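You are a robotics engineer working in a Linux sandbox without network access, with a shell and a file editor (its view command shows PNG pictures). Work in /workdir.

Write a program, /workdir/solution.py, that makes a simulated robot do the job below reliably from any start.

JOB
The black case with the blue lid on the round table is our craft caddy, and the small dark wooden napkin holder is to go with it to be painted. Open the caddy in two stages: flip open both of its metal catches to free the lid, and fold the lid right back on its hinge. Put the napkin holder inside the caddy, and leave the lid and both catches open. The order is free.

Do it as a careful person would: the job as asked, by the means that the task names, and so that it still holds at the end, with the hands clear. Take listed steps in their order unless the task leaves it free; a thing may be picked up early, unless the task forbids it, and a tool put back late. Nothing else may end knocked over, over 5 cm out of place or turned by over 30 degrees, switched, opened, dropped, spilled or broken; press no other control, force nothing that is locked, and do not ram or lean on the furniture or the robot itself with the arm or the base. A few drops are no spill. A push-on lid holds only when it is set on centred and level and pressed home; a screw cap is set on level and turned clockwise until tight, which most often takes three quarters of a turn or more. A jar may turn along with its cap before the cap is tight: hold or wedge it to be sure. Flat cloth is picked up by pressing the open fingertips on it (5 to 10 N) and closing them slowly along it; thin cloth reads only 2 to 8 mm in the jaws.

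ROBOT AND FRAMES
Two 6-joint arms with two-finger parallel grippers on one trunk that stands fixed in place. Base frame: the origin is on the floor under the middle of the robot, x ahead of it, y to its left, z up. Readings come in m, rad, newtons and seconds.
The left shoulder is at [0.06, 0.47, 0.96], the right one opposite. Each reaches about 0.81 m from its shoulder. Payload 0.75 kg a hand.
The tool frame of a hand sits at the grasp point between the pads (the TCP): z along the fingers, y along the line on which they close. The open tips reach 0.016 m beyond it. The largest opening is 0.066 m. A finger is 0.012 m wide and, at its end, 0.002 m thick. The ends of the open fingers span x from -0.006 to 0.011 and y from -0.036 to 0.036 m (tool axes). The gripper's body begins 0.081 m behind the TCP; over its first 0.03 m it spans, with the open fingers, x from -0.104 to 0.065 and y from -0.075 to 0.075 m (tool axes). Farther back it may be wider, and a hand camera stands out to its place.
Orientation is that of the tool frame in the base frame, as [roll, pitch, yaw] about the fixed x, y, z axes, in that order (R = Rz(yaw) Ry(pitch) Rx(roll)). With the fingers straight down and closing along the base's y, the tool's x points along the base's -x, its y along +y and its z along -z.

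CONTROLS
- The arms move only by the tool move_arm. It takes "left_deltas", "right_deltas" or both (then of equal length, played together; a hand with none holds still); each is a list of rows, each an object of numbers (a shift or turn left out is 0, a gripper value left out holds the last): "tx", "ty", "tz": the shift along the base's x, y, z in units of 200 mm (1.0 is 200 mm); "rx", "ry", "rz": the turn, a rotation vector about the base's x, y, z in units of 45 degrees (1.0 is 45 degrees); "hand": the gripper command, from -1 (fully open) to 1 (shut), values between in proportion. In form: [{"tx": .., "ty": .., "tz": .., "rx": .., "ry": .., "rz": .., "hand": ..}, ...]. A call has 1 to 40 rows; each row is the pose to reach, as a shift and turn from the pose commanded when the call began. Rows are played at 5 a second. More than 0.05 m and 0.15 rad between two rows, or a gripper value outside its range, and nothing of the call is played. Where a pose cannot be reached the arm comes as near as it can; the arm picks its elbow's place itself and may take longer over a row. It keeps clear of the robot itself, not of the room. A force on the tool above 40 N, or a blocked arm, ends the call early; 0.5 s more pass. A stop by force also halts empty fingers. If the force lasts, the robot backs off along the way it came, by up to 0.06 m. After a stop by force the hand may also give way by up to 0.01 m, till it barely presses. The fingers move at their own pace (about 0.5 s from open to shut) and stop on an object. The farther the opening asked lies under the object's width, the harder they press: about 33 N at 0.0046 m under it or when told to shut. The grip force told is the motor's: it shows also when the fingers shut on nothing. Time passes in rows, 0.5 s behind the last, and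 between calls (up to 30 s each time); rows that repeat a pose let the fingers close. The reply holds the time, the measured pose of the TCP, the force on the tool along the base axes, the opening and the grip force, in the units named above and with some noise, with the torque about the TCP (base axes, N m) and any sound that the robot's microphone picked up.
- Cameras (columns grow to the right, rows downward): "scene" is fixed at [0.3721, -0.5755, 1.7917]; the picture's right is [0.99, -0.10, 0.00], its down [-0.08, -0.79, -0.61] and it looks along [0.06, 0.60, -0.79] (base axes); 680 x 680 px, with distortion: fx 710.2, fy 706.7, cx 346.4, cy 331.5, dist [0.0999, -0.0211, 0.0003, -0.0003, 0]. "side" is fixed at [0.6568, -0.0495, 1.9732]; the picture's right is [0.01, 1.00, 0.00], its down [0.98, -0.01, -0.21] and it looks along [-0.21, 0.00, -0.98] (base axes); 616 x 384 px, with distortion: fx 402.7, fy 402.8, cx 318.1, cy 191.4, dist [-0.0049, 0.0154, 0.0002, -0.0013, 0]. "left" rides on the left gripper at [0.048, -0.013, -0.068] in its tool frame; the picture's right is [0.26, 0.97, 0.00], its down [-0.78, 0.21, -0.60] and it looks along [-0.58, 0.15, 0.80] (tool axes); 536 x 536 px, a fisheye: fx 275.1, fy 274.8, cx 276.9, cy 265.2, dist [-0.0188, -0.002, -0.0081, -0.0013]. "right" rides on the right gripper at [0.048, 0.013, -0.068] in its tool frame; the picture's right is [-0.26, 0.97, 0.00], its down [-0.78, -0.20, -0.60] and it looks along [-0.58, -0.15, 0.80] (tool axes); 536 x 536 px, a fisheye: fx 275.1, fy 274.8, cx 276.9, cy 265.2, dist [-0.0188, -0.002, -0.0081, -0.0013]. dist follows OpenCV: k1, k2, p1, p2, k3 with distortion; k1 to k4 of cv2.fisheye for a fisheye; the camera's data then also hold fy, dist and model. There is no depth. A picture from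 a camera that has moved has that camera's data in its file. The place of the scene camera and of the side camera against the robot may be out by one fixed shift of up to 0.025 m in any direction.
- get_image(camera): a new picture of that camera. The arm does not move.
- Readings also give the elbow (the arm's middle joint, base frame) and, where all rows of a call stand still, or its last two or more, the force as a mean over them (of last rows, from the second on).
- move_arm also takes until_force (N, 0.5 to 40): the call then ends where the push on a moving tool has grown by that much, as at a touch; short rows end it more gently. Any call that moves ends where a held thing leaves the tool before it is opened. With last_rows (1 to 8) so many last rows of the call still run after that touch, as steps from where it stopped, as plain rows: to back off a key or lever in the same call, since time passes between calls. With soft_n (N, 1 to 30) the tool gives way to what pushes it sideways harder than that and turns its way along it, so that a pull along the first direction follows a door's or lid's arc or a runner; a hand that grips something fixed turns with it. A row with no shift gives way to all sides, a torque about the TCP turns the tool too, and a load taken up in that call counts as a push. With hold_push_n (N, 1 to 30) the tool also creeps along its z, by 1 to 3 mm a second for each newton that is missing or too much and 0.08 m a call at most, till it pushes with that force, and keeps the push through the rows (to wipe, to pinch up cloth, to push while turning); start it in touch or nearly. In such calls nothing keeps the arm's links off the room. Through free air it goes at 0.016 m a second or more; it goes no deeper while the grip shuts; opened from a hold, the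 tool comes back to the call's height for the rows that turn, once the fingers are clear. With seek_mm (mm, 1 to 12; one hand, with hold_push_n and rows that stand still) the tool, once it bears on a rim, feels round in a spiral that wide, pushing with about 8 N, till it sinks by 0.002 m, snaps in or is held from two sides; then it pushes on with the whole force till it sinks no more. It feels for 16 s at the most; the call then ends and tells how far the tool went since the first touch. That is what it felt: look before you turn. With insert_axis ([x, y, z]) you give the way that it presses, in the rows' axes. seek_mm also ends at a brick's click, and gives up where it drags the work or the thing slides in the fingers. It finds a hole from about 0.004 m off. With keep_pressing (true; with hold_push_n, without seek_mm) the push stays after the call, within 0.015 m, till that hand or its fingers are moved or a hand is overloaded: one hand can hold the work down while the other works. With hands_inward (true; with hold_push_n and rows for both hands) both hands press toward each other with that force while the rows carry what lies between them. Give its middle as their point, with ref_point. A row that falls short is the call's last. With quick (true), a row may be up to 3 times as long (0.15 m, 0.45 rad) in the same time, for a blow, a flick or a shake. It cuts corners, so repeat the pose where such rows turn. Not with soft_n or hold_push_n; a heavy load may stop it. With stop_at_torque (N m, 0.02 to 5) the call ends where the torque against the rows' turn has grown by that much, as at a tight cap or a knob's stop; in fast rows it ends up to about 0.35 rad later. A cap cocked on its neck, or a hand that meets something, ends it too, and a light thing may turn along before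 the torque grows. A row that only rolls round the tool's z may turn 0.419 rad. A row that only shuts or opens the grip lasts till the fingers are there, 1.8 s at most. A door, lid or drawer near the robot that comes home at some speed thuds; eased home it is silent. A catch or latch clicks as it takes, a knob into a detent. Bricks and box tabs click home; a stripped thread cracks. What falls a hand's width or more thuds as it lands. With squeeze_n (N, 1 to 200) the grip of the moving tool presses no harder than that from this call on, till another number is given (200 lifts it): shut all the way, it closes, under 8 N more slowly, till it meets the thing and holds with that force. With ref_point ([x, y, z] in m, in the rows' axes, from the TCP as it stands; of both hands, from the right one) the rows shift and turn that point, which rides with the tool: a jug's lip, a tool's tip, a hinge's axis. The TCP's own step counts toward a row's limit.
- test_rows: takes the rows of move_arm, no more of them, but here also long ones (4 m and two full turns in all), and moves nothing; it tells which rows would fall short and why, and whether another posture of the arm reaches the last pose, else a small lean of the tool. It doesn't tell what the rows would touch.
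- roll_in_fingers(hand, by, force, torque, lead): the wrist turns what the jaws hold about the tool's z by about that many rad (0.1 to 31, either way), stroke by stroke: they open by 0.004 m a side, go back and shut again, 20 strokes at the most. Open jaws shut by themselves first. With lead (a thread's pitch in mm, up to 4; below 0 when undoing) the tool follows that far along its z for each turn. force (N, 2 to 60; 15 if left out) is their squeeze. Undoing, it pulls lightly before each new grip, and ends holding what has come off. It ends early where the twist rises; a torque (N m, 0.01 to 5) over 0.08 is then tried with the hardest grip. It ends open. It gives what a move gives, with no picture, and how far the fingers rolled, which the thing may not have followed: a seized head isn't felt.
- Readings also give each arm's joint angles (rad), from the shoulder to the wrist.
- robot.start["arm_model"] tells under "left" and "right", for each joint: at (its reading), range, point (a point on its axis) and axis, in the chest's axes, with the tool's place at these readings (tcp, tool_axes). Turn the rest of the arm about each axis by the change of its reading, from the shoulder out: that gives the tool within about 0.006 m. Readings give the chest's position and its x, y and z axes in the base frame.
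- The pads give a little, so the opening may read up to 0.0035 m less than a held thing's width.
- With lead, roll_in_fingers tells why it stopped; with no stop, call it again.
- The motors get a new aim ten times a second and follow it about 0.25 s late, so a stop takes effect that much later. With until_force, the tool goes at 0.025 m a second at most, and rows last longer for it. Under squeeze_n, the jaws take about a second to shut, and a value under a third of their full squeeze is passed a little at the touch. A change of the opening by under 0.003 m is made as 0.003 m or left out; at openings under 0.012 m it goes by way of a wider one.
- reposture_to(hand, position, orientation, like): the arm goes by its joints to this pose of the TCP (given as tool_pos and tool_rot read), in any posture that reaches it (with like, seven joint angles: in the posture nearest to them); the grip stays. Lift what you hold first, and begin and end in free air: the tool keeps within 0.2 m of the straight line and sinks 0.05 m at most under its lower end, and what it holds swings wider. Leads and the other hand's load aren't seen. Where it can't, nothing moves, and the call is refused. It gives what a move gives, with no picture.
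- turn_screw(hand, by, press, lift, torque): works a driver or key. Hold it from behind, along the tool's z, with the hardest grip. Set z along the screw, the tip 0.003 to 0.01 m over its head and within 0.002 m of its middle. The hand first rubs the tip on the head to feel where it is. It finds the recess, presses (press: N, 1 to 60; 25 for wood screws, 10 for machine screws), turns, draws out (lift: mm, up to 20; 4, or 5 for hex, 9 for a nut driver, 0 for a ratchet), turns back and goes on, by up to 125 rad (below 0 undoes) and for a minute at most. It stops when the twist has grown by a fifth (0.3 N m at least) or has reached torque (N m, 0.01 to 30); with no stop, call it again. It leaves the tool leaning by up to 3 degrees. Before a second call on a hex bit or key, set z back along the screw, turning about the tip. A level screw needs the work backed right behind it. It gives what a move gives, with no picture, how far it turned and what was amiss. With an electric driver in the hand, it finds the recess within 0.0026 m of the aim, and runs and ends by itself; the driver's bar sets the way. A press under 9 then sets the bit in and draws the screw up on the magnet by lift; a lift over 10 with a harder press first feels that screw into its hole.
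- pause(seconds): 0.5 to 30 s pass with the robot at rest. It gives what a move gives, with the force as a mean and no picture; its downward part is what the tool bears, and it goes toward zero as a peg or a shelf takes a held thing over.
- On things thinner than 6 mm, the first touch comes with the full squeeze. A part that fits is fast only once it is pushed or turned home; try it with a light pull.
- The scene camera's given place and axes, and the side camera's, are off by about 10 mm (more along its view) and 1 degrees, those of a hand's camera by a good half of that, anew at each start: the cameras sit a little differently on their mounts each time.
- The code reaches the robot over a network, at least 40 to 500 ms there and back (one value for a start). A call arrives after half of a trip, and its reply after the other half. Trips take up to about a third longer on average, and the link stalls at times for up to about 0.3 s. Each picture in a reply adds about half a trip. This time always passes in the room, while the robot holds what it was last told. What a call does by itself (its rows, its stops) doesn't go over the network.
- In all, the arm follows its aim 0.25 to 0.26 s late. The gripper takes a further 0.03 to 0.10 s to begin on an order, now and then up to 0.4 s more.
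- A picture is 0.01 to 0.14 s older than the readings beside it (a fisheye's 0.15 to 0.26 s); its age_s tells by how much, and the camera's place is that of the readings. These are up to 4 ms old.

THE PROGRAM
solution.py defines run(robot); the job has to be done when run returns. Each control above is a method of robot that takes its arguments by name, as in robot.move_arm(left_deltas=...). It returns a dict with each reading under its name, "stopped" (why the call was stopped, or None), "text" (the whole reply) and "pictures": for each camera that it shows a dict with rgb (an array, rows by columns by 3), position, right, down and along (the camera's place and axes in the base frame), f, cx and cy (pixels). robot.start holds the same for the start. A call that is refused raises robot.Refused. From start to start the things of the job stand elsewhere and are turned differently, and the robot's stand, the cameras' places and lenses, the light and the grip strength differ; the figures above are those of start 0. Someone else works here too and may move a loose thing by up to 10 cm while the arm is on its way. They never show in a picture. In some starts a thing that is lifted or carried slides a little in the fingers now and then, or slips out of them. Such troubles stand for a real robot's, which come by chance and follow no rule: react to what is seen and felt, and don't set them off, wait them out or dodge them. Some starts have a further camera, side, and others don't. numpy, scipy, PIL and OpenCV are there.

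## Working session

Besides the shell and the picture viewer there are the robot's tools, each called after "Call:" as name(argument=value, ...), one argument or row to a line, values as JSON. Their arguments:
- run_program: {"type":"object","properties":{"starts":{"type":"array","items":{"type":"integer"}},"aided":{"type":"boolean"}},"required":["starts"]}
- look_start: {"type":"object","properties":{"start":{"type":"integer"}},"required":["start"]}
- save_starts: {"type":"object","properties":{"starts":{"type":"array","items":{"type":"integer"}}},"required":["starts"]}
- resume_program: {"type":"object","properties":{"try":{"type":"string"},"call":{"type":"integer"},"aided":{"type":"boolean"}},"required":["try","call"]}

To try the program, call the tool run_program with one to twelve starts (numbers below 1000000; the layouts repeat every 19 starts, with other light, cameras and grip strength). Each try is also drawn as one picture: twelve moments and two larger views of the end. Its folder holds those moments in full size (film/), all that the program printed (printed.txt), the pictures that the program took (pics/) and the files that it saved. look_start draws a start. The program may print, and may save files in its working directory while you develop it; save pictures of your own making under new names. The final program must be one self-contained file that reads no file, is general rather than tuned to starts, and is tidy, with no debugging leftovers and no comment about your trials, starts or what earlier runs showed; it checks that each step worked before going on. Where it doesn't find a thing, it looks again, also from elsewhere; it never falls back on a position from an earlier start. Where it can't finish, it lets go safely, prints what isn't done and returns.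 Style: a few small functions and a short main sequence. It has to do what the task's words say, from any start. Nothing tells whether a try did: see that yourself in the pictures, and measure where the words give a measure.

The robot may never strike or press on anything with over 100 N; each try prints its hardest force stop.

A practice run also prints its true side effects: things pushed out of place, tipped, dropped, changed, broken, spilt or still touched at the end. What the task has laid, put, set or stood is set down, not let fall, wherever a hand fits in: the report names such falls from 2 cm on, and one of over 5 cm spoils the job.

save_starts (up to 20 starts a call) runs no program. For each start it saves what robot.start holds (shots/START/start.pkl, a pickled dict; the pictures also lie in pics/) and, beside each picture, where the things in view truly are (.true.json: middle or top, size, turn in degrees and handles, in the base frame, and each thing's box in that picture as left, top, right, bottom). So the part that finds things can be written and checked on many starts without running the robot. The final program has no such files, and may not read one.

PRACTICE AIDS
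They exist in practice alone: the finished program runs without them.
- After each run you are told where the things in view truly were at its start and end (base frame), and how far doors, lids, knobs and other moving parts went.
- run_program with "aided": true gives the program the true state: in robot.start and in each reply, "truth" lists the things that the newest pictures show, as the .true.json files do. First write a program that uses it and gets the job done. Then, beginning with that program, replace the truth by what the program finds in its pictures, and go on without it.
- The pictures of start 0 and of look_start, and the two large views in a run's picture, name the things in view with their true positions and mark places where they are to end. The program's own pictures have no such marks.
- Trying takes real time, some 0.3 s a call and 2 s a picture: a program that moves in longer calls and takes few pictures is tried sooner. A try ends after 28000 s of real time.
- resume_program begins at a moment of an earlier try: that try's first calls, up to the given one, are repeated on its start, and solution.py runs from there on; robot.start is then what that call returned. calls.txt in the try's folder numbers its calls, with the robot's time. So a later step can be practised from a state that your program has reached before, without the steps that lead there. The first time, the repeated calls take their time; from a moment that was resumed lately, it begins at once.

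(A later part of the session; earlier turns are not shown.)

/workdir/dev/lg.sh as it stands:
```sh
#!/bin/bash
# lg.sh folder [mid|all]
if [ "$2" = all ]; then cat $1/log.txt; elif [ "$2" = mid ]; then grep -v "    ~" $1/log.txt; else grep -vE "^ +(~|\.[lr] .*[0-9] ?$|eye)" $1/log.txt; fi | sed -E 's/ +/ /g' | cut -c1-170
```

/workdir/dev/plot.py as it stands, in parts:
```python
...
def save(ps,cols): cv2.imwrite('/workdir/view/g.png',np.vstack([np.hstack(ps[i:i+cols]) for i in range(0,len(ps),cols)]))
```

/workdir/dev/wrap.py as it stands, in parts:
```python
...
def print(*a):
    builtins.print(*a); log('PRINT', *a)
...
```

```bash
cd /workdir && cat src/5_job.py
```

```text
# ---------------------------------------------------------------- what is known of the table

LOOKOUTS = list(grid([0.52], (0.28, 0.05, -0.4), [TABLE]))


class Table(Scene):
    """The things on the table as they were last seen, and the arms that work on them."""

    def __init__(self, robot):
        super().__init__()
        self.robot = robot
        self.arms = {side: Arm(robot, side) for side in SHOULDER}
        self.cameras, self.touched = {}, False
        self.home = self.picked_at = None

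    def carrier(self):
        return next((arm for arm in self.arms.values() if arm.load is not None), None)

    def free_sides(self):
        return [side for side, arm in self.arms.items() if arm.load is None]

    def park(self, side):
        arm, goal = self.arms[side], links(side, PARKED)[1]
        if apart(arm.tool(), goal)[0] > 0.05:
            arm.travel(goal, self.blocks(), WIDE if arm.load is None else None)

    def bring(self, side, goal, opening=None, height=0.04):
        """Get the other arm out of the way and bring this one to the goal."""
        self.park(OTHER[side])
        self.arms[side].travel(goal, self.blocks(height), opening)
        return self.arms[side]

    def overlook(self, point, sides=()):
        """Bring the empty hand that does it most easily to where it looks down on the point."""
        plans = [plan_view(side, self.arms[side].eye, point, self.blocks()) for side in sides or self.free_sides()]
        plan = feasible(min(plans, key=lambda p: p.cost), "a good place to look from")
        return self.bring(plan.side, plan.path[0], WIDE)

    def fixed_picture(self, name):
        picture = Picture(self.robot.get_image(camera=name)["pictures"][name])
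        picture.pose = self.cameras.get(name, picture.pose)
        return picture

    def views(self, points=()):
        """Pictures of the table, each with how far off a thing may seem in it: from fixed cameras, then from the hands."""
        for name in self.cameras:
            yield self.fixed_picture(name), ON_TABLE
        for point in points:
            yield self.overlook(point).picture(), SEEN_FROM_HAND

    def survey(self):
        """Find the caddy, and set the fixed cameras right by it and by a hand's view of it."""
        pictures = {name: self.fixed_picture(name) for name in sorted(set(self.robot.start["pictures"]) - set(SHOULDER))}
        seen = {name: T for name in pictures for T, match in [find_caddy(pictures[name])] if match > 0.5}
        self.caddy = level(next(iter(seen.values())) if seen else self.look_round())
        arm = self.overlook(apply(self.caddy, LID_TOP * UP))
        self.register(arm, 0.056, spread(0, 0, 0.015, 0.03, 0.03, 0))
        error = arm.offset * [1, 1, 0]
        arm.offset = arm.offset - error
        self.caddy = self.home = shift(-error) @ self.caddy
        self.cameras = {name: self.caddy @ inv(T) @ pictures[name].pose for name, T in seen.items() if apart(T, self.caddy)[1] < 15}
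        for name, picture in pictures.items():
            picture.pose = self.cameras.get(name, picture.pose)
        pictures.update({side: Picture(self.robot.start["pictures"][side]) for side in SHOULDER})
        self.clutter = [p for picture in pictures.values() for p in find_clutter(self.behind_caddy(picture))]

    def look_round(self):
        for y in (-0.2, 0.1):
            T, match = find_caddy(self.overlook(np.array([0.55, y, TABLE + LID_TOP])).picture())
            if match > 0.4:
                return T
        raise Setback("the caddy is not to be seen")

    def register(self, arm, reach=0.016, caddy_slack=0, least=0.3):
        """Learn from the hand's view of the caddy where the hand truly is. Returns the picture."""
        picture = arm.picture()
        tool, slack = arm.tool(), arm.slack() + caddy_slack
        T = picture.search("blue", self.shape(), self.caddy, slides(reach, 0.008), 8)
        T, match = picture.fit("blue", self.shape(), T, slack, shift(apply(tool, TIP)), shifted=(T - self.caddy)[:3, 3])
        if match < least:
            raise Setback("the hand doesn't see the caddy where it should be")
        arm.correct(self.caddy @ inv(T) @ tool, slack)
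        picture.pose = self.caddy @ inv(T) @ picture.pose
        return picture

    def spot_caddy(self, picture, slack):
        """Where the picture shows the caddy, or None."""
        fits = [picture.fit("blue", self.shape(), self.caddy, slack, reaches=(12, 8, 5, 4, 3))]
        T = picture.search("blue", self.shape(), self.caddy, slides(0.152, 0.008, (-12, -6, 0, 6, 12), self.caddy[:3, 3]), 5)
        fits += [picture.fit("blue", self.shape(), T, slack, reaches=(12, 8, 5, 4, 3))]
        T, match = max(fits, key=lambda f: f[1])
        return level(T) if match > 0.45 else None

    def glance(self):
        """Where a fixed camera shows the caddy; where it is expected if an arm hides it."""
        return next((T for view in self.views() if (T := self.spot_caddy(*view)) is not None), self.caddy)

    def track(self):
        """See where the caddy stands now. A move that isn't the robot's own gives it a new home."""
        for picture, slack in self.views([apply(self.caddy, RIM * UP)]):
            T = self.spot_caddy(picture, slack)
            if T is not None:
                if not self.touched and apart(T, self.caddy)[0] > 0.02:
                    self.home = T @ inv(self.caddy) @ self.home
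                self.caddy, self.touched = T, False
                return
        raise Setback("the caddy is not to be seen")

    def approach(self, plan, what):
        """Bring the hand to the start of the plan, and make sure from there of where the caddy is."""
        empty = self.arms[feasible(plan, what).side].load is None
        arm = self.bring(plan.side, plan.path[0], WIDE if empty else None, 0.04 * empty)
        if (apart(self.glance(), self.caddy) > (0.015, 4)).any():
            raise Setback("the caddy has been moved")
        if not empty:
            arm.check_load()
        if self.lid == 0:
            self.register(arm)
        else:
            with suppress(Setback):
                self.register(arm, 0.024, least=0.55)
        self.touched = True
        return arm

    def read_catch(self, arm, u):
        """See from the hand how much of the lid the hook still covers."""
        angles = (FREED, 12.0, 6.0, 0.0)
        self.catches[u] = FREED
        picture = self.register(arm)
        shapes = [caddy_shape({**self.catches, u: a}, 0) for a in angles]
        points = grid(u + np.linspace(-0.012, 0.012, 7), np.linspace(-0.135, -0.078, 39), (0.15, 0.165, 0.183))
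        self.catches[u] = angles[picture.likeliest(self.caddy, shapes, points)]

    def read_lid(self):
        angles = (0.0, 55.0, 65.0, 75.0, 85.0, LID_OPEN)
        points = apply(lid_turn(angles), grid(np.linspace(-0.18, 0.18, 19), np.linspace(-0.09, 0.09, 10), [0.15])).reshape(-1, 3)
        picture, _ = next(self.views([apply(self.caddy, RIM * UP)]))
        self.lid = angles[picture.likeliest(self.caddy, [caddy_shape(self.catches, a) for a in angles], points)]

    def behind_caddy(self, picture):
        """The picture, with the caddy noted as something that hides part of it."""
        picture.cover = picture.cover + placed(inv(picture.pose) @ self.caddy, self.shape(), IGNORED)
        return picture

    def find_holder(self):
        near = [] if self.holder is None else [self.holder[:3, 3]]
        for picture, slack in self.views(near + LOOKOUTS):
            T, match = find_holder(self.behind_caddy(picture), self.caddy, slack)
            if match > 0.55:
                self.holder = level(T)
                return
        raise Setback("the napkin holder is not to be seen")

    def likely_spots(self):
        """Points of the ground near which a fallen holder may lie."""
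        def dark_spots(views):
            return (T[:3, 3] for picture, _ in views for T, _ in islice(dark_shapes(self.behind_caddy(picture), self.caddy), 1))

        yield from dark_spots(self.views())
        yield from apply(self.caddy, grid((-0.08, 0.08), [0], [FLOOR]))
        yield from dark_spots(islice(self.views(LOOKOUTS), len(self.cameras), None))

    def find_fallen(self):
        for side in SHOULDER:
            self.park(side)
        for point in self.likely_spots():
            with suppress(Setback):
                picture = self.overlook(point).picture()
                T, match = find_fallen(picture if point[2] > TABLE else self.behind_caddy(picture), point)
                if match > 0.6:
                    self.holder = T
                    return
        raise Setback("the napkin holder is not to be seen")


# ---------------------------------------------------------------- sliding the caddy into reach and back

def take_handle(arm, path):
    """Come down astride the carrying handle till the fingertips touch the lid, and grip it."""
    arm.settle(path[1:2], 0.05)
    arm.press(path[2], 4)
    arm.grip(0)
    if not 0.012 < arm.width() < 0.032:
        arm.grip(0.05)
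        arm.move(path[1::-1])
        raise Setback("the fingers missed the caddy's handle")


def slide_caddy(table, target):
    """Slide the caddy by its handle, and on by as much as it lags behind the soft arm."""
    plan = plan_slide(table, target)
    arm = table.approach(plan, "the caddy's handle")
    take_handle(arm, plan.path)
    goal = shift(arm.above(plan.path[2]) * UP) @ plan.path[3]
    try:
        arm.move([goal], step=0.008)
        table.caddy = target
        lag = target @ inv(table.glance())
        if (apart(lag @ target, target) < (0.03, 12)).all():
            arm.move([lag @ goal], step=0.004)
    finally:
        arm.grip(0.05)
    arm.move([arm.tool() @ inv(plan.path[3]) @ plan.path[4]])
    table.track()
    if apart(table.caddy, target)[0] > 0.025:
        raise Setback("the caddy didn't come along")


def make_reachable(table, cost_in, centre, radii, turns):
    """Slide the caddy to a place round centre if it has strayed from there, or if that makes the coming work much easier."""
    strayed = (apart(table.caddy, centre) > (max(radii) + 0.008, max(turns) + 5)).any()
    least, choice = IMPOSSIBLE if strayed else cost_in(table, IMPOSSIBLE) - 3, None
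    if least < 4:
        return
    for turn, (radius, angle) in product(turns, [(0, 0), *product(radii, range(100, 261, 20))]):
        target = shift(apply(spin(UP, angle), radius * U)) @ centre @ spin(UP, turn)
        cost = (apart(target, table.home) / (0.03, 10)).sum() + crowding(table, target)
        if cost < least:
            cost += plan_slide(table, target).cost / 2
        if cost < least:
            cost += cost_in(table.but(caddy=target), least - cost)
        if cost < least:
            least, choice = cost, target
    if choice is not None:
        slide_caddy(table, choice)


# ---------------------------------------------------------------- the catches

def land(arm, near, on_lid, inward, force):
    """Press the fingertips on the lid; land them anew if they skid inward."""
    nudge = 0
    for _ in range(3):
        arm.settle([shift(nudge * inward) @ near], 0)
        arm.press(shift(nudge * inward) @ on_lid, force)
        skid = difference(arm.tool(), on_lid)[3:] @ inward
        if skid < 0.0025:
            return
        nudge -= min(skid, 0.003)


def release_catch(table, u, attempt):
    """Press the shut fingertips on the lid behind the hook and spread them: one holds the caddy, one pushes the hook."""
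    plan, inward = plan_release(table, u), table.caddy[:3, 1]
    arm = table.approach(plan, "a catch")
    above, near, on_lid = shift((0, 0.002, -0.002)[attempt % 3] * inward) @ plan.path
    land(arm, near, on_lid, inward, 20 if attempt else 16)
    arm.grip(*np.linspace(0.013, 0.055, 7), sink=0.0005)
    arm.move([near, above])
    arm.grip(WIDE)
    table.track()
    table.read_catch(arm, u)
    if table.catches[u] < FREE:
        raise Setback("a catch stays shut")


def fold_catch(table, u):
    """Push the freed catch out and down till the fingertip rests on it at its stop."""
    plan = plan_fold(table, u)
    arm = table.approach(plan, "a catch")
    arm.settle(plan.path[1:2], 0)
    for stroke in (plan.path[2:4], plan.path[4:9], plan.path[9:-2]):
        arm.move(stroke, step=0.012)
        held_up = arm.above(stroke[-1])
        if held_up > 0.007:
            break
    at_stop = RIM - 0.035 + 0.005 < apply(inv(table.caddy) @ arm.tool(), TIP)[2] < RIM + 0.015 and held_up > 0.005
    arm.settle([shift(0.03 * UP) @ arm.tool(), plan.path[-1]], within=0.01)
    arm.grip(WIDE)
    table.track()
    table.read_catch(arm, u)
    if table.catches[u] < FREE or not at_stop:
        raise Setback("a catch isn't right open")
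    table.catches[u] = CATCH_OPEN


def catch_cost(u, scene, limit):
    """How hard the work that is left on that catch would be, if that is under the limit."""
    cost = 1.5 * plan_release(scene, u).cost if scene.catches[u] < FREE else 0
    return max(cost, 1.5 * plan_fold(scene, u).cost) if cost < limit else cost


def open_catch(table, attempt, u):
    table.track()
    make_reachable(table, partial(catch_cost, u), table.caddy, np.arange(0.025, 0.16, 0.025), [0])
    if table.catches[u] < FREE:
        release_catch(table, u, attempt)
    fold_catch(table, u)


# ---------------------------------------------------------------- the lid

def swing_by_fingertips(arm, path):
    arm.settle(path[1:2], 0)
    arm.move(path[2:], step=0.012)


def swing_by_handle(arm, path):
    """Once it is past upright, the lid leans on the open fingertips and is let down on them."""
    take_handle(arm, path)
    try:
        arm.move(path[3:-3], step=0.012)
    finally:
        arm.grip(0.045)
    arm.move(path[-3:], step=0.012)


def plan_lid(scene, sides):
    """The easier way to swing the lid: a plan, and the function that carries it out."""
    if scene.lid > 0:
        return plan_push(scene, sides), swing_by_fingertips
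    return min((plan_lip(scene, sides), swing_by_fingertips), (plan_handle(scene, sides), swing_by_handle), key=lambda p: p[0].cost)


def lid_first_cost(scene, limit):
    cost = plan_lid(scene, scene.free_sides())[0].cost
    if cost < limit and scene.holder is not None:
        cost += plan_pick(scene.but(lid=LID_OPEN), SHOULDER)[0] / 4
    return cost


def holder_first_cost(scene, limit):
    """How hard the rest is if one hand takes the holder out of the lid's way first; and that hand."""
    options = [(IMPOSSIBLE, None)]
    for side in SHOULDER if scene.holder is not None and limit > 4 else ():
        cost = 4 + plan_lid(scene.but(holder=None), [OTHER[side]])[0].cost
        options.append((cost + plan_pick(scene, [side])[0] / 4 if cost < limit else cost, side))
    return min(options, key=lambda o: o[0])


def lid_cost(scene, limit):
    cost = lid_first_cost(scene, limit)
    return min(cost, holder_first_cost(scene, min(cost, limit))[0])


def open_lid(table, attempt):
    if attempt:
        table.read_lid()
    table.track()
    if table.lid == LID_OPEN:
        return
    if table.carrier() is None:
        table.find_holder()
    if table.lid == 0:
        make_reachable(table, lid_cost, table.home, [0.026], [0, -14, 14])
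    late = lid_first_cost(table, IMPOSSIBLE)
    early, side = holder_first_cost(table, late)
    if early < late:
        pick_holder(table, [side])
    plan, swing = plan_lid(table, table.free_sides())
    swing(table.approach(plan, "the lid"), plan.path)
    table.lid = LID_OPEN
    table.park(plan.side)
    table.read_lid()
    table.track()
    if table.lid != LID_OPEN:
        raise Setback("the lid isn't right back")


# ---------------------------------------------------------------- the napkin holder

def take_plate(arm, holder, grip):
    """Go in on the holder with that grip and shut the fingers; draw back if they miss."""
    before, halfway, on_plate = pick_path(holder, grip)[1:4]
    arm.settle([before], AJAR, within=0.003)
    arm.move([halfway], step=0.015)
    arm.move([on_plate], 0.022, step=0.006)
    arm.grip(0)
    if not EMPTY < arm.width() < PLATE:
        arm.grip(0.026)
        arm.move([before])
        raise Setback("the fingers missed the napkin holder")
    arm.load = inv(grip)


def pick_holder(table, sides):
    """Look at the holder from close by, and take it by one of its plates."""
    cost, side, grip = plan_pick(table, sides)
    if cost == IMPOSSIBLE:
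        raise Setback("the napkin holder is out of reach")
    arm = table.bring(side, pick_path(table.holder, grip)[0], WIDE, height=0)
    inside, picture = table.holder_inside(), arm.picture()
    T, match = find_nearby(picture if inside else table.behind_caddy(picture), HOLDER, table.holder, 0.015)
    if match < 0.5:
        raise Setback("the napkin holder is not where it was")
    take_plate(arm, T, grip)
    table.holder, table.picked_at = None, table.holder
    arm.move([shift(RIM * inside * UP) @ pick_path(T, grip)[4]], step=0.02)


def hand_over(table, giver, grip, stand):
    """Hold the holder out at stand, let the other hand look at it and take it with that grip, and draw back."""
    taker, given = table.arms[OTHER[giver.side]], stand @ inv(giver.load)
    table.bring(giver.side, given, height=0).check_load()
    blocks = table.but(holder=stand).blocks(0) + [(given, (-0.105, -0.06, -0.25), (0.065, 0.06, -0.06))]
    taker.travel(stand @ grip @ shift(-0.1 * UP), blocks, WIDE)
    shape = HOLDER + placed(inv(giver.load), finger_shape(giver.width()), IGNORED)
    T, match = find_nearby(taker.picture(), shape, giver.tool() @ giver.load, 0.024)
    if match < 0.65:
        giver.check_load()
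    take_plate(taker, T if match > 0.45 else stand, grip)
    giver.load = None
    giver.grip(0.026)
    giver.move([given @ shift(-0.08 * UP)], step=0.02)
    taker.look_at_load()


def landing(tool, load, ground):
    """Poses near tool that bring the holder's lower end down on the ground, and then the other."""
    holder = tool @ load
    ends = apply(holder, [-0.05 * U, 0.05 * U])
    tilt = np.degrees(np.arcsin(holder[2, 0]))
    arc = apply(spin(holder[:3, 1], np.linspace(0, tilt, 4), apply(tool, TIP)), ends[[ends[:, 2].argmin()]])[:, 0]
    return shift([*arc[-1, :2], ground] - arc) @ tool


def set_down(arm, path, ground, leeway):
    """Lower the holder along the path till it stands on the ground, at most leeway too high; let go and draw back."""
    try:
        arm.settle([path[0], shift(0.035 * UP) @ landing(path[2], arm.load, ground)[0]], step=0.02, within=0.004)
        for _ in range(3):
            arc = landing(path[2], arm.load, ground)
            arm.move(arc, step=0.01)
            arm.press(arc[-1], 5)
            arm.look_at_load()
            if apply(arm.tool() @ arm.load, [-0.05 * U, 0.05 * U])[:, 2].max() < ground + leeway:
                break
        else:
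            raise Setback("the napkin holder doesn't get down to the ground")
        arm.move([shift(-0.002 * UP) @ arm.tool()])
        arm.load = None
        arm.grip(0.015, 0.026)
    finally:
        arm.move([shift(0.05 * UP) @ arm.tool(), path[0]], step=0.02)


def put_back(table, attempt):
    """Stand the holder on the table again if a hand has it."""
    if arm := table.carrier():
        plan = feasible(plan_put_back(table, arm.side, inv(arm.load), table.picked_at), "a free place on the table")
        stand = plan.path[2] @ arm.load
        set_down(table.bring(arm.side, plan.path[0], height=0), plan.path, TABLE, 0.015 + 0.005 * attempt)
        table.holder = stand


def stow_holder(table, attempt):
    table.track()
    if table.carrier() is None:
        table.find_holder() if table.picked_at is None else table.find_fallen()
        pick_holder(table, SHOULDER)
    arm = table.carrier()
    arm.look_at_load()
    [(cost, grip, stand)] = plan_delivery(table, arm.side, arm.tool() @ arm.load, inv(arm.load)[None], PIVOTS)
    if cost == IMPOSSIBLE:
        put_back(table, attempt)
        raise Setback("the napkin holder has to be gripped anew")
    if grip is not None:
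        hand_over(table, arm, grip, stand)
    arm = table.carrier()
    plan = plan_place(table, arm.side, inv(arm.load), PIVOTS)
    set_down(table.approach(plan, "the inside of the caddy"), plan.path, TABLE + FLOOR, 0.013 + 0.003 * attempt)


# ---------------------------------------------------------------- the job

def look_over(table, attempt):
    table.survey()
    table.find_holder()


def withdraw(table, attempt):
    for side in SHOULDER:
        table.park(side)


def persist(table, attempts, step, *args):
    """Try the step till it works, and tell whether it did."""
    for attempt in range(attempts):
        try:
            step(table, attempt, *args)
            return True
        except (Setback, table.robot.Refused) as setback:
            print(f"Setback: {setback}.")
    return False


def run(robot):
    table = Table(robot)
    if not persist(table, 3, look_over):
        print("Not done: nothing, as the caddy and the napkin holder were not both found.")
    elif not all(persist(table, 7, open_catch, u) for u in sorted(CATCHES, key=lambda u: -apply(table.caddy, u * U)[0])):
        print("Not done: a catch, the lid and the napkin holder.")
    elif not persist(table, 5, open_lid):
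        print("Not done: the lid and the napkin holder.")
    elif not persist(table, 8, stow_holder):
        print("Not done: the napkin holder is not in the caddy.")
    persist(table, 4, put_back)
    persist(table, 2, withdraw)
```

```bash
cd /workdir && dev/lg.sh runs/029_start66 mid | grep -v "pick " | head -90
```

```text
 eye left [-3.4 0.9 -0.3] m0.75
 eye right [-1.3 -0.5 5.1] m0.78
 .l #3 n5 tip[ 379 -696 361] F[ 0 2 -7] w65.9 d0.486 
 .l #5 n9 tip[ 398 -692 456] F[ 0 -2 -6] w65.9 d0.519 
 .r #6 n9 tip[100 153 317] F[-10 -2 -10] w65.9 d0.486 
 .r #8 n17 tip[ 27 3 318] F[-13 -5 -11] w65.9 d0.520 
 eye right [-0.9 -0.6 5.2] m0.91
 register r #9 m0.81 new[-10 -9 -1][-0.8 -1.3 -3.9] z[-0.7 -0. 0. -1.9 -1.5 1.9]
 survey (0.512,-0.299,166) ['scene', 'side'] [array([362., 1.]), array([ 513., -468.])] TRUE 0 0 -0 too[0.505, -0.287, 0.891]166.0/0 nap[0.528, 0.26, 0.867]-69.0/0
 holder m0.77 (0.536,0.248,111) z0.830 TRUE 0 0 -0 too[0.505, -0.287, 0.891]166.0/0 nap[0.528, 0.26, 0.867]-69.0/0
 track m0.91 (0.512,-0.299,166) away 0 TRUE 0 0 -0 too[0.505, -0.287, 0.891]166.0/0 nap[0.528, 0.26, 0.867]-69.0/0
== slide_caddy #11
 plan the caddy's handle right cost 0.2 z [-0.41 -0. -0.91] d0.513
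 .r #12 n25 tip[ 30 1 256] F[4 1 6] w65.9 d0.514 
 register r #14 m0.69 new[-1 2 1][ 0.1 -1.6 -0. ] z[-0. -0.1 0.2 -2.6 -2.2 2.9]
 .r #15 n3 tip[ 11 1 217] F[2 3 6] w50.0 d0.502 
 .r #16 n5 tip[ -5 -1 183] F[0 1 6] w50.0 d0.493 
 .r #17 n2 tip[ -5 0 181] F[ 3 4 11] w50.2 d0.492 
 .r #18 n2 tip[ -5 -1 181] F[ 2 3 12] w50.2 d0.492 
 pressed 4 above -0.5 tip[ -5 -1 181] F[ 2 3 12];
 .r #19 n3 tip[ -6 -1 181] F[ 6 4 15] w21.8 d0.491 
 .r #20 n11 tip[ 63 20 181] F[18 6 0] w21.8 d0.438 
 .r #22 n4 tip[ -2 0 180] F[18 6 1] w21.8 d0.435 
 .r #23 n3 tip[ 2 -2 181] F[14 9 3] w49.8 d0.434 
 .r #24 n3 tip[ 27 -2 236] F[ 2 1 -7] w49.8 d0.456 
 track m0.81 (0.435,-0.301,165) away 76 TRUE -0 -0 -0 too[0.429, -0.289, 0.891]165.0/0 nap[0.528, 0.26, 0.867]-69.0/0
== release_catch #25 -0.112 0
 plan a catch right cost 0.9 z [-0.53 -0.16 -0.83] d0.530
 .r #26 n9 tip[ 5 -18 262] F[-11 -8 -9] w49.8 d0.484 
 .r #28 n41 tip[-88 -96 257] F[-14 -7 -7] w65.7 d0.533 
 register r #30 m0.93 new[-3 1 -1][ 0.2 -0.3 -0.2] z[ 0. -0.3 0.4 -2.6 -2.3 3.1]
 .r #31 n4 tip[-121 -76 192] F[3 2 5] w0.0 d0.508 
 .r #32 n4 tip[-123 -76 182] F[ 2 3 19] w0.0 d0.500 
 pressed 16 above -0.5 tip[-123 -76 182] F[ 2 3 19];
 .r #33 n9 tip[-121 -87 188] F[ 9 10 21] w52.7 d0.498 
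 .r #34 n5 tip[-88 -96 257] F[ 2 0 -8] w54.8 d0.533 
 .r #35 n3 tip[-89 -97 257] F[9 5 7] w65.9 d0.533 
 track m0.72 (0.432,-0.306,164) away 80 TRUE 23 0 -0 too[0.426, -0.294, 0.891]164.0/0 nap[0.528, 0.26, 0.867]-69.0/0
 register r #37 m0.88 new[1 0 0][ 0.3 -0.1 -0. ] z[ 0.1 -0.3 0.6 -2.6 -2.5 3.1]
 catches [22.0, 0.0]
== fold_catch #37 -0.112
 plan a catch right cost 3.9 z [-0.59 0.11 -0.8 ] d0.583
 .r #38 n37 tip[ -78 -134 257] F[-20 -18 -13] w65.9 d0.587 
 register r #40 m0.69 new[ 1 -1 0][-0. -0.2 -0.2] z[ 0.1 -0.3 0.6 -2.7 -2.5 3.2]
 .r #41 n4 tip[-112 -92 201] F[19 16 5] w0.0 d0.547 
 .r #42 n5 tip[-111 -112 179] F[-16 -14 -5] w0.0 d0.549 
 .r #43 n13 tip[-111 -124 178] F[6 6 6] w0.0 d0.558 
 .r #44 n12 tip[-112 -166 103] F[ 1 3 12] w0.0 d0.562 
 .r #45 n9 tip[ -76 -134 255] F[ 2 1 -8] w0.0 d0.583 
 .r #46 n3 tip[ -75 -134 260] F[18 16 8] w65.9 d0.585 
 track m0.67 (0.432,-0.306,164) away 79 TRUE 95 0 -0 too[0.426, -0.294, 0.891]164.0/0 nap[0.528, 0.26, 0.867]-69.0/0
 register r #48 m0.70 new[1 0 0][-0. -0.1 -0.2] z[ 0.1 -0.3 0.6 -2.7 -2.5 3.3]
 catches [22.0, 0.0]
 track m0.71 (0.432,-0.306,164) away 79 TRUE 95 0 -0 too[0.426, -0.294, 0.891]164.0/0 nap[0.528, 0.26, 0.867]-69.0/0
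== release_catch #49 0.112 0
 plan a catch right cost 0.0 z [ 0. -0.19 -0.98] d0.508
 .r #50 n13 tip[119 -94 260] F[14 11 8] w65.9 d0.512 
 register r #52 m0.93 new[-2 -2 0][-0.1 -0.2 -0.1] z[ 0.1 -0.5 0.8 -2.8 -2.6 3.3]
 .r #53 n4 tip[119 -78 191] F[13 12 6] w0.0 d0.455 
 .r #54 n3 tip[118 -77 179] F[ 1 2 10] w0.0 d0.447 
 .r #55 n3 tip[118 -77 178] F[ 5 3 19] w0.0 d0.445 
 pressed 16 above -1.0 tip[118 -77 178] F[ 5 3 19];
 .r #56 n9 tip[123 -81 182] F[ 5 11 31] w26.7 d0.445 
 .r #57 n5 tip[117 -93 259] F[-13 -14 -20] w54.0 d0.513 
 .r #58 n3 tip[116 -93 260] F[-12 -12 -18] w65.1 d0.514 
 .r #62 n49 tip[ 37 -36 272] F[-1 9 19] w62.4 d0.511 
 .r #64 n2 tip[ 15 -29 260] F[0 2 4] w65.9 d0.509 
PRINT Setback: the caddy is not to be seen.
 .r #68 n13 tip[ 13 -25 250] F[ 2 0 -2] w65.9 d0.507 
 .r #69 n2 tip[ 16 -26 252] F[ 4 -1 -14] w65.9 d0.509 
 .r #70 n2 tip[ 20 -26 258] F[ 2 2 -14] w65.7 d0.509 
PRINT Setback: the caddy is not to be seen.
 .r #74 n13 tip[ 11 -18 273] F[ 0 0 -7] w65.7 d0.510 
 .r #75 n2 tip[ 16 -24 263] F[1 2 6] w65.7 d0.508 
 track m0.92 (0.360,-0.191,146) away 187 TRUE 95 64 -0 too[0.357, -0.178, 0.893]-33.0/0 nap[0.528, 0.26, 0.867]-69.0/0
== release_catch #76 0.112 2
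 plan a catch right cost 1.0 z [ 0.24 -0.23 -0.94] d0.558
 .r #78 n49 tip[ 94 -93 261] F[-12 -13 -8] w65.7 d0.564 
 register r #80 m0.77 new[-7 -1 -4][-0.2 -0.4 -0.2] z[ 0.2 -0.6 1.1 -2.8 -2.7 3.4]
 .r #81 n4 tip[110 -80 194] F[14 17 5] w0.0 d0.518 
 .r #82 n2 tip[110 -78 192] F[-6 -7 -2] w0.0 d0.518 
 .r #83 n4 tip[112 -83 179] F[ 8 10 20] w0.0 d0.509 
 .r #84 n3 tip[112 -83 179] F[ 6 7 25] w0.0 d0.506 
 pressed 20 above -2.2 tip[112 -83 179] F[ 6 7 25];
 .r #85 n9 tip[106 -91 187] F[14 16 30] w50.4 d0.506 
 .r #86 n5 tip[ 95 -96 260] F[-15 -17 -13] w55.2 d0.570 
 .r #87 n3 tip[ 95 -96 260] F[-15 -16 -12] w65.9 d0.571 
 track m0.79 (0.363,-0.192,147) away 183 TRUE 95 65 -0 too[0.357, -0.178, 0.893]-33.0/0 nap[0.528, 0.26, 0.867]-69.0/0
 register r #89 m0.84 new[ 1 -2 0][-0.2 -0.4 0.6] z[ 0.3 -0.7 1.1 -2.9 -2.6 3.4]
 catches [95.0, 22.0]
```

```bash
cd /workdir && for d in runs/02[2-9]_start*; do awk -v d=$d '/== release_catch/{f=1;n=0} /== fold_catch/{f=0} f&&/plan a catch/{p=$0} f&&/ n9 /{s=$0; getline; while($0 ~ /^ +(~|>)/) getline; print d, s, "|", $0}' $d/log.txt; done | sed -E 's/ +/ /g; s/runs\///' | cut -c1-150 | awk '{print}' | sort -t w -k2 -n | head -50
```

```text
029_start66 .r #56 n9 tip[123 -81 182] F[ 5 11 31] w26.7 d0.445 | .r #57 n5 tip[117 -93 259] F[-13 -14 -20] w54.0 d0.513 
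029_start66 .r #26 n9 tip[ 5 -18 262] F[-11 -8 -9] w49.8 d0.484 | .r #28 n41 tip[-88 -96 257] F[-14 -7 -7] w65.7 d0.533 
026_start32 .l #27 n9 tip[-211 133 347] F[ 3 -3 -6] w49.9 d0.503 | .l #28 n13 tip[-491 137 455] F[ 3 1 -7] w65.8 d0.520 
026_start40 .r #24 n9 tip[ 93 234 351] F[10 8 6] w49.9 d0.530 | .r #25 n13 tip[324 400 456] F[5 1 8] w66.0 d0.521 
026_start36 .r #26 n9 tip[ 36 272 358] F[11 11 8] w50.0 d0.522 | .r #27 n13 tip[244 496 453] F[6 1 8] w65.9 d0.519 
027_start36 .r #26 n9 tip[ 37 271 359] F[8 8 4] w50.0 d0.523 | .r #27 n13 tip[243 498 455] F[ 7 -3 12] w65.9 d0.519 
028_start36 .r #26 n9 tip[ 36 270 357] F[8 9 2] w50.0 d0.523 | .r #27 n13 tip[240 497 455] F[6 4 9] w65.9 d0.519 
029_start66 .r #85 n9 tip[106 -91 187] F[14 16 30] w50.4 d0.506 | .r #86 n5 tip[ 95 -96 260] F[-15 -17 -13] w55.2 d0.570 
029_start67 .r #57 n9 tip[-103 -83 183] F[ 7 0 37] w51.5 d0.490 | .r #58 n5 tip[-106 -96 259] F[ -2 -2 -10] w54.9 d0.533 
026_start41 .r #56 n9 tip[-100 -82 184] F[ 3 2 34] w51.7 d0.476 | .r #57 n5 tip[-113 -96 264] F[ 1 1 -7] w54.7 d0.514 
026_start36 .l #80 n9 tip[ 99 -79 185] F[ 0 -6 32] w51.9 d0.500 | .l #81 n5 tip[128 -95 256] F[ 2 1 -8] w54.6 d0.528 
028_start61 .r #44 n9 tip[-100 -79 185] F[-2 2 28] w52.0 d0.514 | .r #45 n5 tip[-129 -96 260] F[ 0 -2 -8] w54.7 d0.542 
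029_start68 .r #54 n9 tip[116 -92 184] F[-7 4 29] w52.0 d0.455 | .r #55 n5 tip[119 -97 264] F[-11 -11 -11] w54.7 d0.511 
029_start71 .r #60 n9 tip[-99 -84 186] F[ 2 1 34] w52.0 d0.487 | .r #61 n5 tip[-121 -96 259] F[ 1 1 -9] w55.2 d0.518 
025_start26 .r #59 n9 tip[119 -91 185] F[ 5 11 33] w52.1 d0.445 | .r #60 n5 tip[120 -94 263] F[-13 -6 -10] w54.5 d0.504 
027_start36 .l #57 n9 tip[ 99 -79 185] F[ 0 -4 31] w52.1 d0.501 | .l #58 n5 tip[128 -97 258] F[ 1 1 -8] w54.6 d0.528 
025_start30 .r #56 n9 tip[117 -91 183] F[ 0 10 37] w52.2 d0.461 | .r #57 n5 tip[121 -98 261] F[-10 -11 -11] w54.4 d0.513 
026_start35 .r #61 n9 tip[121 -89 185] F[ 3 11 31] w52.2 d0.455 | .r #62 n5 tip[118 -95 260] F[-12 -13 -12] w54.4 d0.519 
026_start32 .l #60 n9 tip[-105 -94 186] F[ 1 -14 32] w52.3 d0.510 | .l #61 n5 tip[-124 -100 260] F[ 2 -1 -8] w54.7 d0.550 
026_start37 .r #58 n9 tip[118 -90 184] F[-4 7 30] w52.3 d0.469 | .r #59 n5 tip[118 -98 268] F[-13 -12 -13] w54.7 d0.528 
025_start24 .l #53 n9 tip[100 -80 185] F[-2 0 30] w52.4 d0.497 | .l #54 n5 tip[123 -97 261] F[ 1 0 -8] w54.9 d0.528 
025_start27 .r #53 n9 tip[114 -85 183] F[ 3 4 39] w52.4 d0.483 | .r #54 n5 tip[119 -97 262] F[ -5 -5 -10] w54.6 d0.528 
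026_start42 .r #43 n9 tip[-103 -78 184] F[ 1 2 32] w52.4 d0.511 | .r #44 n5 tip[-128 -99 265] F[ 0 -1 -9] w54.8 d0.542 
027_start61 .r #45 n9 tip[-100 -78 185] F[-1 6 31] w52.4 d0.513 | .r #46 n5 tip[-128 -96 261] F[ 1 -2 -7] w55.1 d0.542 
028_start64 .r #53 n9 tip[118 -91 185] F[ 6 10 33] w52.4 d0.448 | .r #54 n5 tip[121 -94 263] F[-12 -7 -10] w54.7 d0.507 
025_start20 .r #68 n9 tip[-101 -82 185] F[ 0 3 35] w52.5 d0.493 | .r #69 n5 tip[-120 -100 261] F[ 2 0 -7] w54.8 d0.524 
027_start61 .r #19 n9 tip[126 -79 185] F[ 4 3 27] w52.5 d0.539 | .r #20 n5 tip[ 83 -100 257] F[ 2 0 -7] w54.7 d0.550 
028_start36 .l #84 n9 tip[ 99 -79 185] F[ 0 -6 30] w52.5 d0.502 | .l #85 n5 tip[128 -95 259] F[ 1 -1 -9] w54.8 d0.530 
025_start29 .r #58 n9 tip[-100 -83 184] F[ 4 2 34] w52.6 d0.481 | .r #59 n5 tip[-113 -95 263] F[-2 0 -9] w55.0 d0.521 
028_start57 .r #46 n9 tip[-100 -80 185] F[ 1 4 32] w52.6 d0.505 | .r #47 n5 tip[-121 -96 261] F[ 1 -2 -8] w54.5 d0.537 
026_start38 .r #59 n9 tip[-99 -80 185] F[ 0 3 32] w52.7 d0.504 | .r #60 n5 tip[-121 -97 264] F[ 1 0 -8] w54.8 d0.535 
028_start64 .r #30 n9 tip[-121 -86 188] F[ 8 10 19] w52.7 d0.527 | .r #31 n6 tip[ -85 -102 256] F[ 1 0 -7] w54.7 d0.549 
029_start66 .r #33 n9 tip[-121 -87 188] F[ 9 10 21] w52.7 d0.498 | .r #34 n5 tip[-88 -96 257] F[ 2 0 -8] w54.8 d0.533 
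025_start14 .r #62 n9 tip[-100 -83 185] F[ 6 1 31] w52.8 d0.504 | .r #63 n5 tip[-119 -94 256] F[ 0 0 -8] w54.6 d0.536 
026_start42 .r #19 n9 tip[123 -80 186] F[-4 -1 19] w52.8 d0.540 | .r #20 n5 tip[ 87 -100 257] F[ 0 0 -7] w54.6 d0.551 
026_start43 .l #55 n9 tip[100 -82 185] F[ 0 2 29] w52.8 d0.494 | .l #56 n5 tip[124 -97 263] F[ 1 0 -9] w54.7 d0.526 
027_start45 .r #54 n9 tip[119 -91 185] F[ 4 9 31] w52.8 d0.445 | .r #55 n5 tip[120 -96 263] F[-13 -6 -10] w55.1 d0.504 
027_start56 .r #55 n9 tip[116 -89 183] F[-1 9 31] w52.8 d0.471 | .r #56 n5 tip[118 -95 265] F[-14 -12 -12] w54.7 d0.526 
027_start57 .r #46 n9 tip[-100 -81 185] F[ 1 2 31] w52.8 d0.504 | .r #47 n5 tip[-123 -95 259] F[ 0 -1 -8] w55.0 d0.534 
027_start60 .r #51 n9 tip[-100 -81 184] F[ 4 1 36] w52.8 d0.476 | .r #52 n5 tip[-113 -97 265] F[ 0 2 -8] w55.3 d0.515 
028_start60 .r #53 n9 tip[-101 -81 184] F[ 3 2 36] w52.8 d0.477 | .r #54 n5 tip[-114 -95 264] F[ 1 1 -8] w55.3 d0.517 
028_start62 .l #53 n9 tip[ 99 -81 185] F[ 1 -3 31] w52.8 d0.495 | .l #54 n5 tip[121 -97 261] F[ 2 0 -8] w54.6 d0.527 
029_start67 .r #34 n9 tip[123 -83 187] F[ 5 2 16] w52.8 d0.542 | .r #35 n5 tip[ 87 -94 257] F[ -2 -2 -10] w54.6 d0.552 
029_start69 .r #59 n9 tip[ 97 -83 186] F[ 2 3 29] w52.8 d0.511 | .r #60 n5 tip[128 -96 258] F[ 1 1 -7] w54.9 d0.534 
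027_start53 .r #19 n9 tip[104 -73 185] F[ 9 -4 30] w52.9 d0.551 | .r #20 n5 tip[ 142 -105 257] F[ 2 0 -7] w55.1 d0.568 
028_start63 .r #54 n9 tip[-103 -77 184] F[ 5 10 31] w52.9 d0.516 | .r #55 n5 tip[-132 -100 259] F[ 0 -2 -9] w54.5 d0.544 
025_start23 .r #45 n9 tip[-100 -78 185] F[ 0 8 31] w53.0 d0.512 | .r #46 n5 tip[-128 -99 256] F[ 1 -1 -7] w55.4 d0.538 
025_start31 .l #17 n9 tip[-101 -79 187] F[-4 3 21] w53.0 d0.538 | .l #18 n5 tip[-138 -101 255] F[ 1 -1 -8] w55.4 d0.550 
025_start31 .r #41 n9 tip[ 98 -84 187] F[ 0 0 23] w53.0 d0.509 | .r #42 n5 tip[128 -95 261] F[ 0 1 -7] w55.2 d0.531 
028_start61 .r #20 n9 tip[125 -79 185] F[ 5 4 29] w53.0 d0.539 | .r #21 n5 tip[ 85 -100 259] F[ 8 5 -2] w55.3 d0.552 awk: fatal: cannot open file `runs/022_start2/log.txt' for reading: No such file or directory
awk: fatal: cannot open file `runs/023_start2/log.txt' for reading: No such file or directory
awk: fatal: cannot open file `runs/024_start2/log.txt' for reading: No such file or directory
```

```bash
cd /workdir && ls runs/029_start66/ runs/029_start66/pics | head -120; for d in runs/0[12]?_start*; do [ -f $d/log.txt ] && awk -v d=$d '/== release_catch/{f=1} /== fold_catch/{f=0} f&&/pressed (16|20)/{p=$0; getline; while($0 ~ /^ +(~|>)/) getline; if ($0 ~ / n9 /) print d, p, "|", $0}' $d/log.txt; done | sed -E 's/ +/ /g; s/runs\///' | grep -vE "w5[0-9]\." | cut -c1-170
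```

```text
runs/029_start66/:
calls.txt
film
film.png
log.txt
ov009_reg.jpg
ov010_hold.jpg
ov014_reg.jpg
ov030_reg.jpg
ov037_reg.jpg
ov040_reg.jpg
ov048_reg.jpg
ov052_reg.jpg
ov080_reg.jpg
ov089_reg.jpg
ov093_reg.jpg
ov099_reg.jpg
ov103_reg.jpg
ov109_reg.jpg
ov113_reg.jpg
ov119_reg.jpg
ov123_reg.jpg
ov129_reg.jpg
ov133_reg.jpg
ov139_reg.jpg
pics
printed.txt
sag.pkl
solution.py

runs/029_start66/pics:
000_left.json
000_left.png
000_right.json
000_right.png
000_scene.json
000_scene.png
000_side.json
000_side.png
001_scene.json
001_scene.png
002_side.json
002_side.png
011_right.json
011_right.png
012_scene.json
012_scene.png
013_scene.json
013_scene.png
016_scene.json
016_scene.png
017_right.json
017_right.png
025_scene.json
025_scene.png
029_scene.json
029_scene.png
034_scene.json
034_scene.png
035_right.json
035_right.png
042_scene.json
042_scene.png
043_right.json
043_right.png
046_scene.json
046_scene.png
047_right.json
047_right.png
056_scene.json
056_scene.png
057_right.json
057_right.png
058_scene.json
058_scene.png
060_scene.json
060_scene.png
061_right.json
061_right.png
069_scene.json
069_scene.png
070_side.json
070_side.png
076_right.json
076_right.png
077_scene.json
077_scene.png
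078_side.json
078_side.png
082_right.json
082_right.png
083_scene.json
083_scene.png
084_side.json
084_side.png
087_right.json
087_right.png
091_scene.json
091_scene.png
092_right.json
092_right.png
101_scene.json
101_scene.png
102_right.json
102_right.png
106_scene.json
106_scene.png
107_left.json
107_left.png
112_scene.json
112_scene.png
113_left.json
113_left.png
114_scene.json
114_scene.png
116_scene.json
116_scene.png
117_left.json
117_left.png
122_scene.json
021_start2 pressed 20 above -0.8 tip[ 99 -78 181] F[ 0 5 23]; | .r #68 n9 tip[ 99 -79 183] F[2 4 2] w8.1 d0.524 
029_start66 pressed 16 above -1.0 tip[118 -77 178] F[ 5 3 19]; | .r #56 n9 tip[123 -81 182] F[ 5 11 31] w26.7 d0.445 
```

```bash
cd /workdir && sed -n 50,70p runs/029_start66/calls.txt | cut -c1-160; cat runs/029_start66/printed.txt | head -20; cat dev/mont.py
```

```text
50 96.5 s move_arm
51 96.7 s get_image
52 97.2 s get_image
53 98.8 s move_arm
54 100.1 s move_arm
55 101.4 s move_arm
56 123.5 s move_arm
57 125.2 s move_arm
58 126.5 s move_arm
59 126.7 s get_image
60 127.2 s get_image
61 136.3 s move_arm
62 138.8 s move_arm
63 139.7 s reposture_to
64 140.8 s move_arm
65 141.0 s get_image
66 141.6 s get_image
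67 142.1 s get_image
68 145.7 s move_arm
69 146.8 s move_arm
70 147.8 s move_arm
Setback: the caddy is not to be seen.
Setback: the caddy is not to be seen.
Setback: a catch isn't right open.
Setback: a catch isn't right open.
Setback: a catch isn't right open.
Setback: a catch isn't right open.
Setback: a catch isn't right open.
Not done: a catch, the lid and the napkin holder.
import sys
from PIL import Image, ImageDraw
out,cols,size=sys.argv[1],int(sys.argv[2]),int(sys.argv[3]); fs=sys.argv[4:]
rows=(len(fs)+cols-1)//cols
W=Image.new('RGB',(cols*size,rows*size))
for i,f in enumerate(fs):
    im=Image.open(f).convert('RGB'); k=size/max(im.size); im=im.resize((int(im.width*k),int(im.height*k)),Image.BICUBIC)
    ImageDraw.Draw(im).text((3,3),'/'.join(f.split('/')[-3::2]),fill='yellow'); W.paste(im,(size*(i%cols),size*(i//cols)))
W.save(out)
```

```bash
cd /workdir && sed -n 30,36p runs/029_start66/calls.txt; cd runs/029_start66/pics && python - <<'E'
from PIL import Image
a=Image.open('069_scene.png').convert('RGB'); b=Image.open('070_side.png').convert('RGB'); c=Image.open('076_right.png').convert('RGB'); d=Image.open('082_right.png').convert('RGB')
W=Image.new('RGB',(1400,1400))
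W.paste(a.resize((700,700)),(0,0)); W.paste(b.crop((0,0,384,384)).resize((700,700),Image.BICUBIC),(700,0)); W.paste(c.resize((700,700),Image.BICUBIC),(0,700)); W.paste(d.resize((700,700),Image.BICUBIC),(700,700))
W.save('/tmp/m.png')
E
```

```text
30 53.9 s get_image
31 55.6 s move_arm
32 57.0 s move_arm
33 64.5 s move_arm
34 66.2 s move_arm
35 68.0 s move_arm
36 68.2 s get_image
```

View /tmp/m.png

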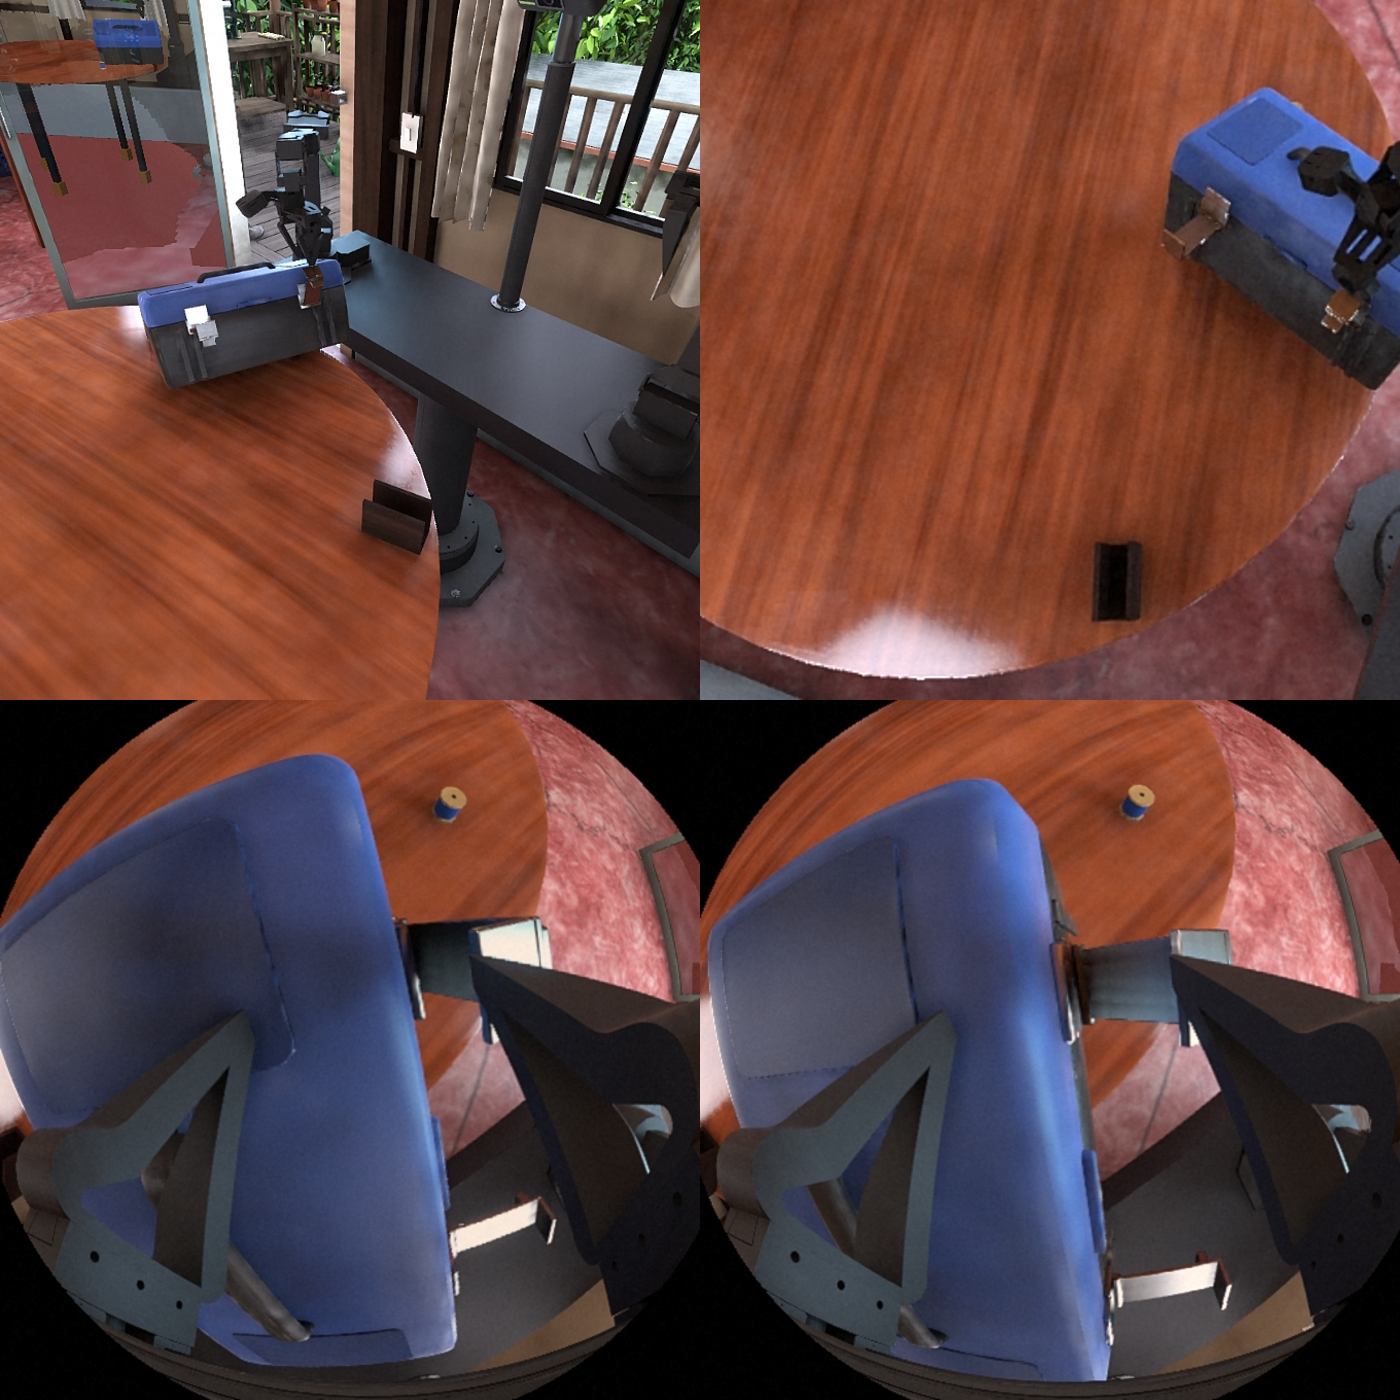

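```bash
cd /workdir && cat > solution.py <<'E'
import numpy as np
def st(tag, r, robot):
    im = robot.get_image(camera='right')
    T = {x['name']: x for x in im.get('truth') or []}
    print(tag, np.round(np.array(r['right_tool_pos'])*1000), np.round(r['right_ft_force']), round(1000*r['right_width'],1), r['right_grip_force'], r['time'], [(round(T[k]['now'])) for k in sorted(T) if 'tool box' in k and 'now' in T[k]], T.get('tool box',{}).get('centre'), T.get('tool box',{}).get('tilt'))
def run(robot):
    st('start', robot.start, robot)
    r = robot.move_arm(right_deltas=[{'hand': 1}]*3); st('shut', r, robot)
    r = robot.move_arm(right_deltas=[{'tz': 0.05},{'tz': 0.1},{'tz': 0.1}]); st('up20', r, robot)
    r = robot.move_arm(right_deltas=[{'tz': 0.1},{'tz': 0.2},{'tz': 0.2}]); st('up60', r, robot)
E
```

```text
(no output)
```

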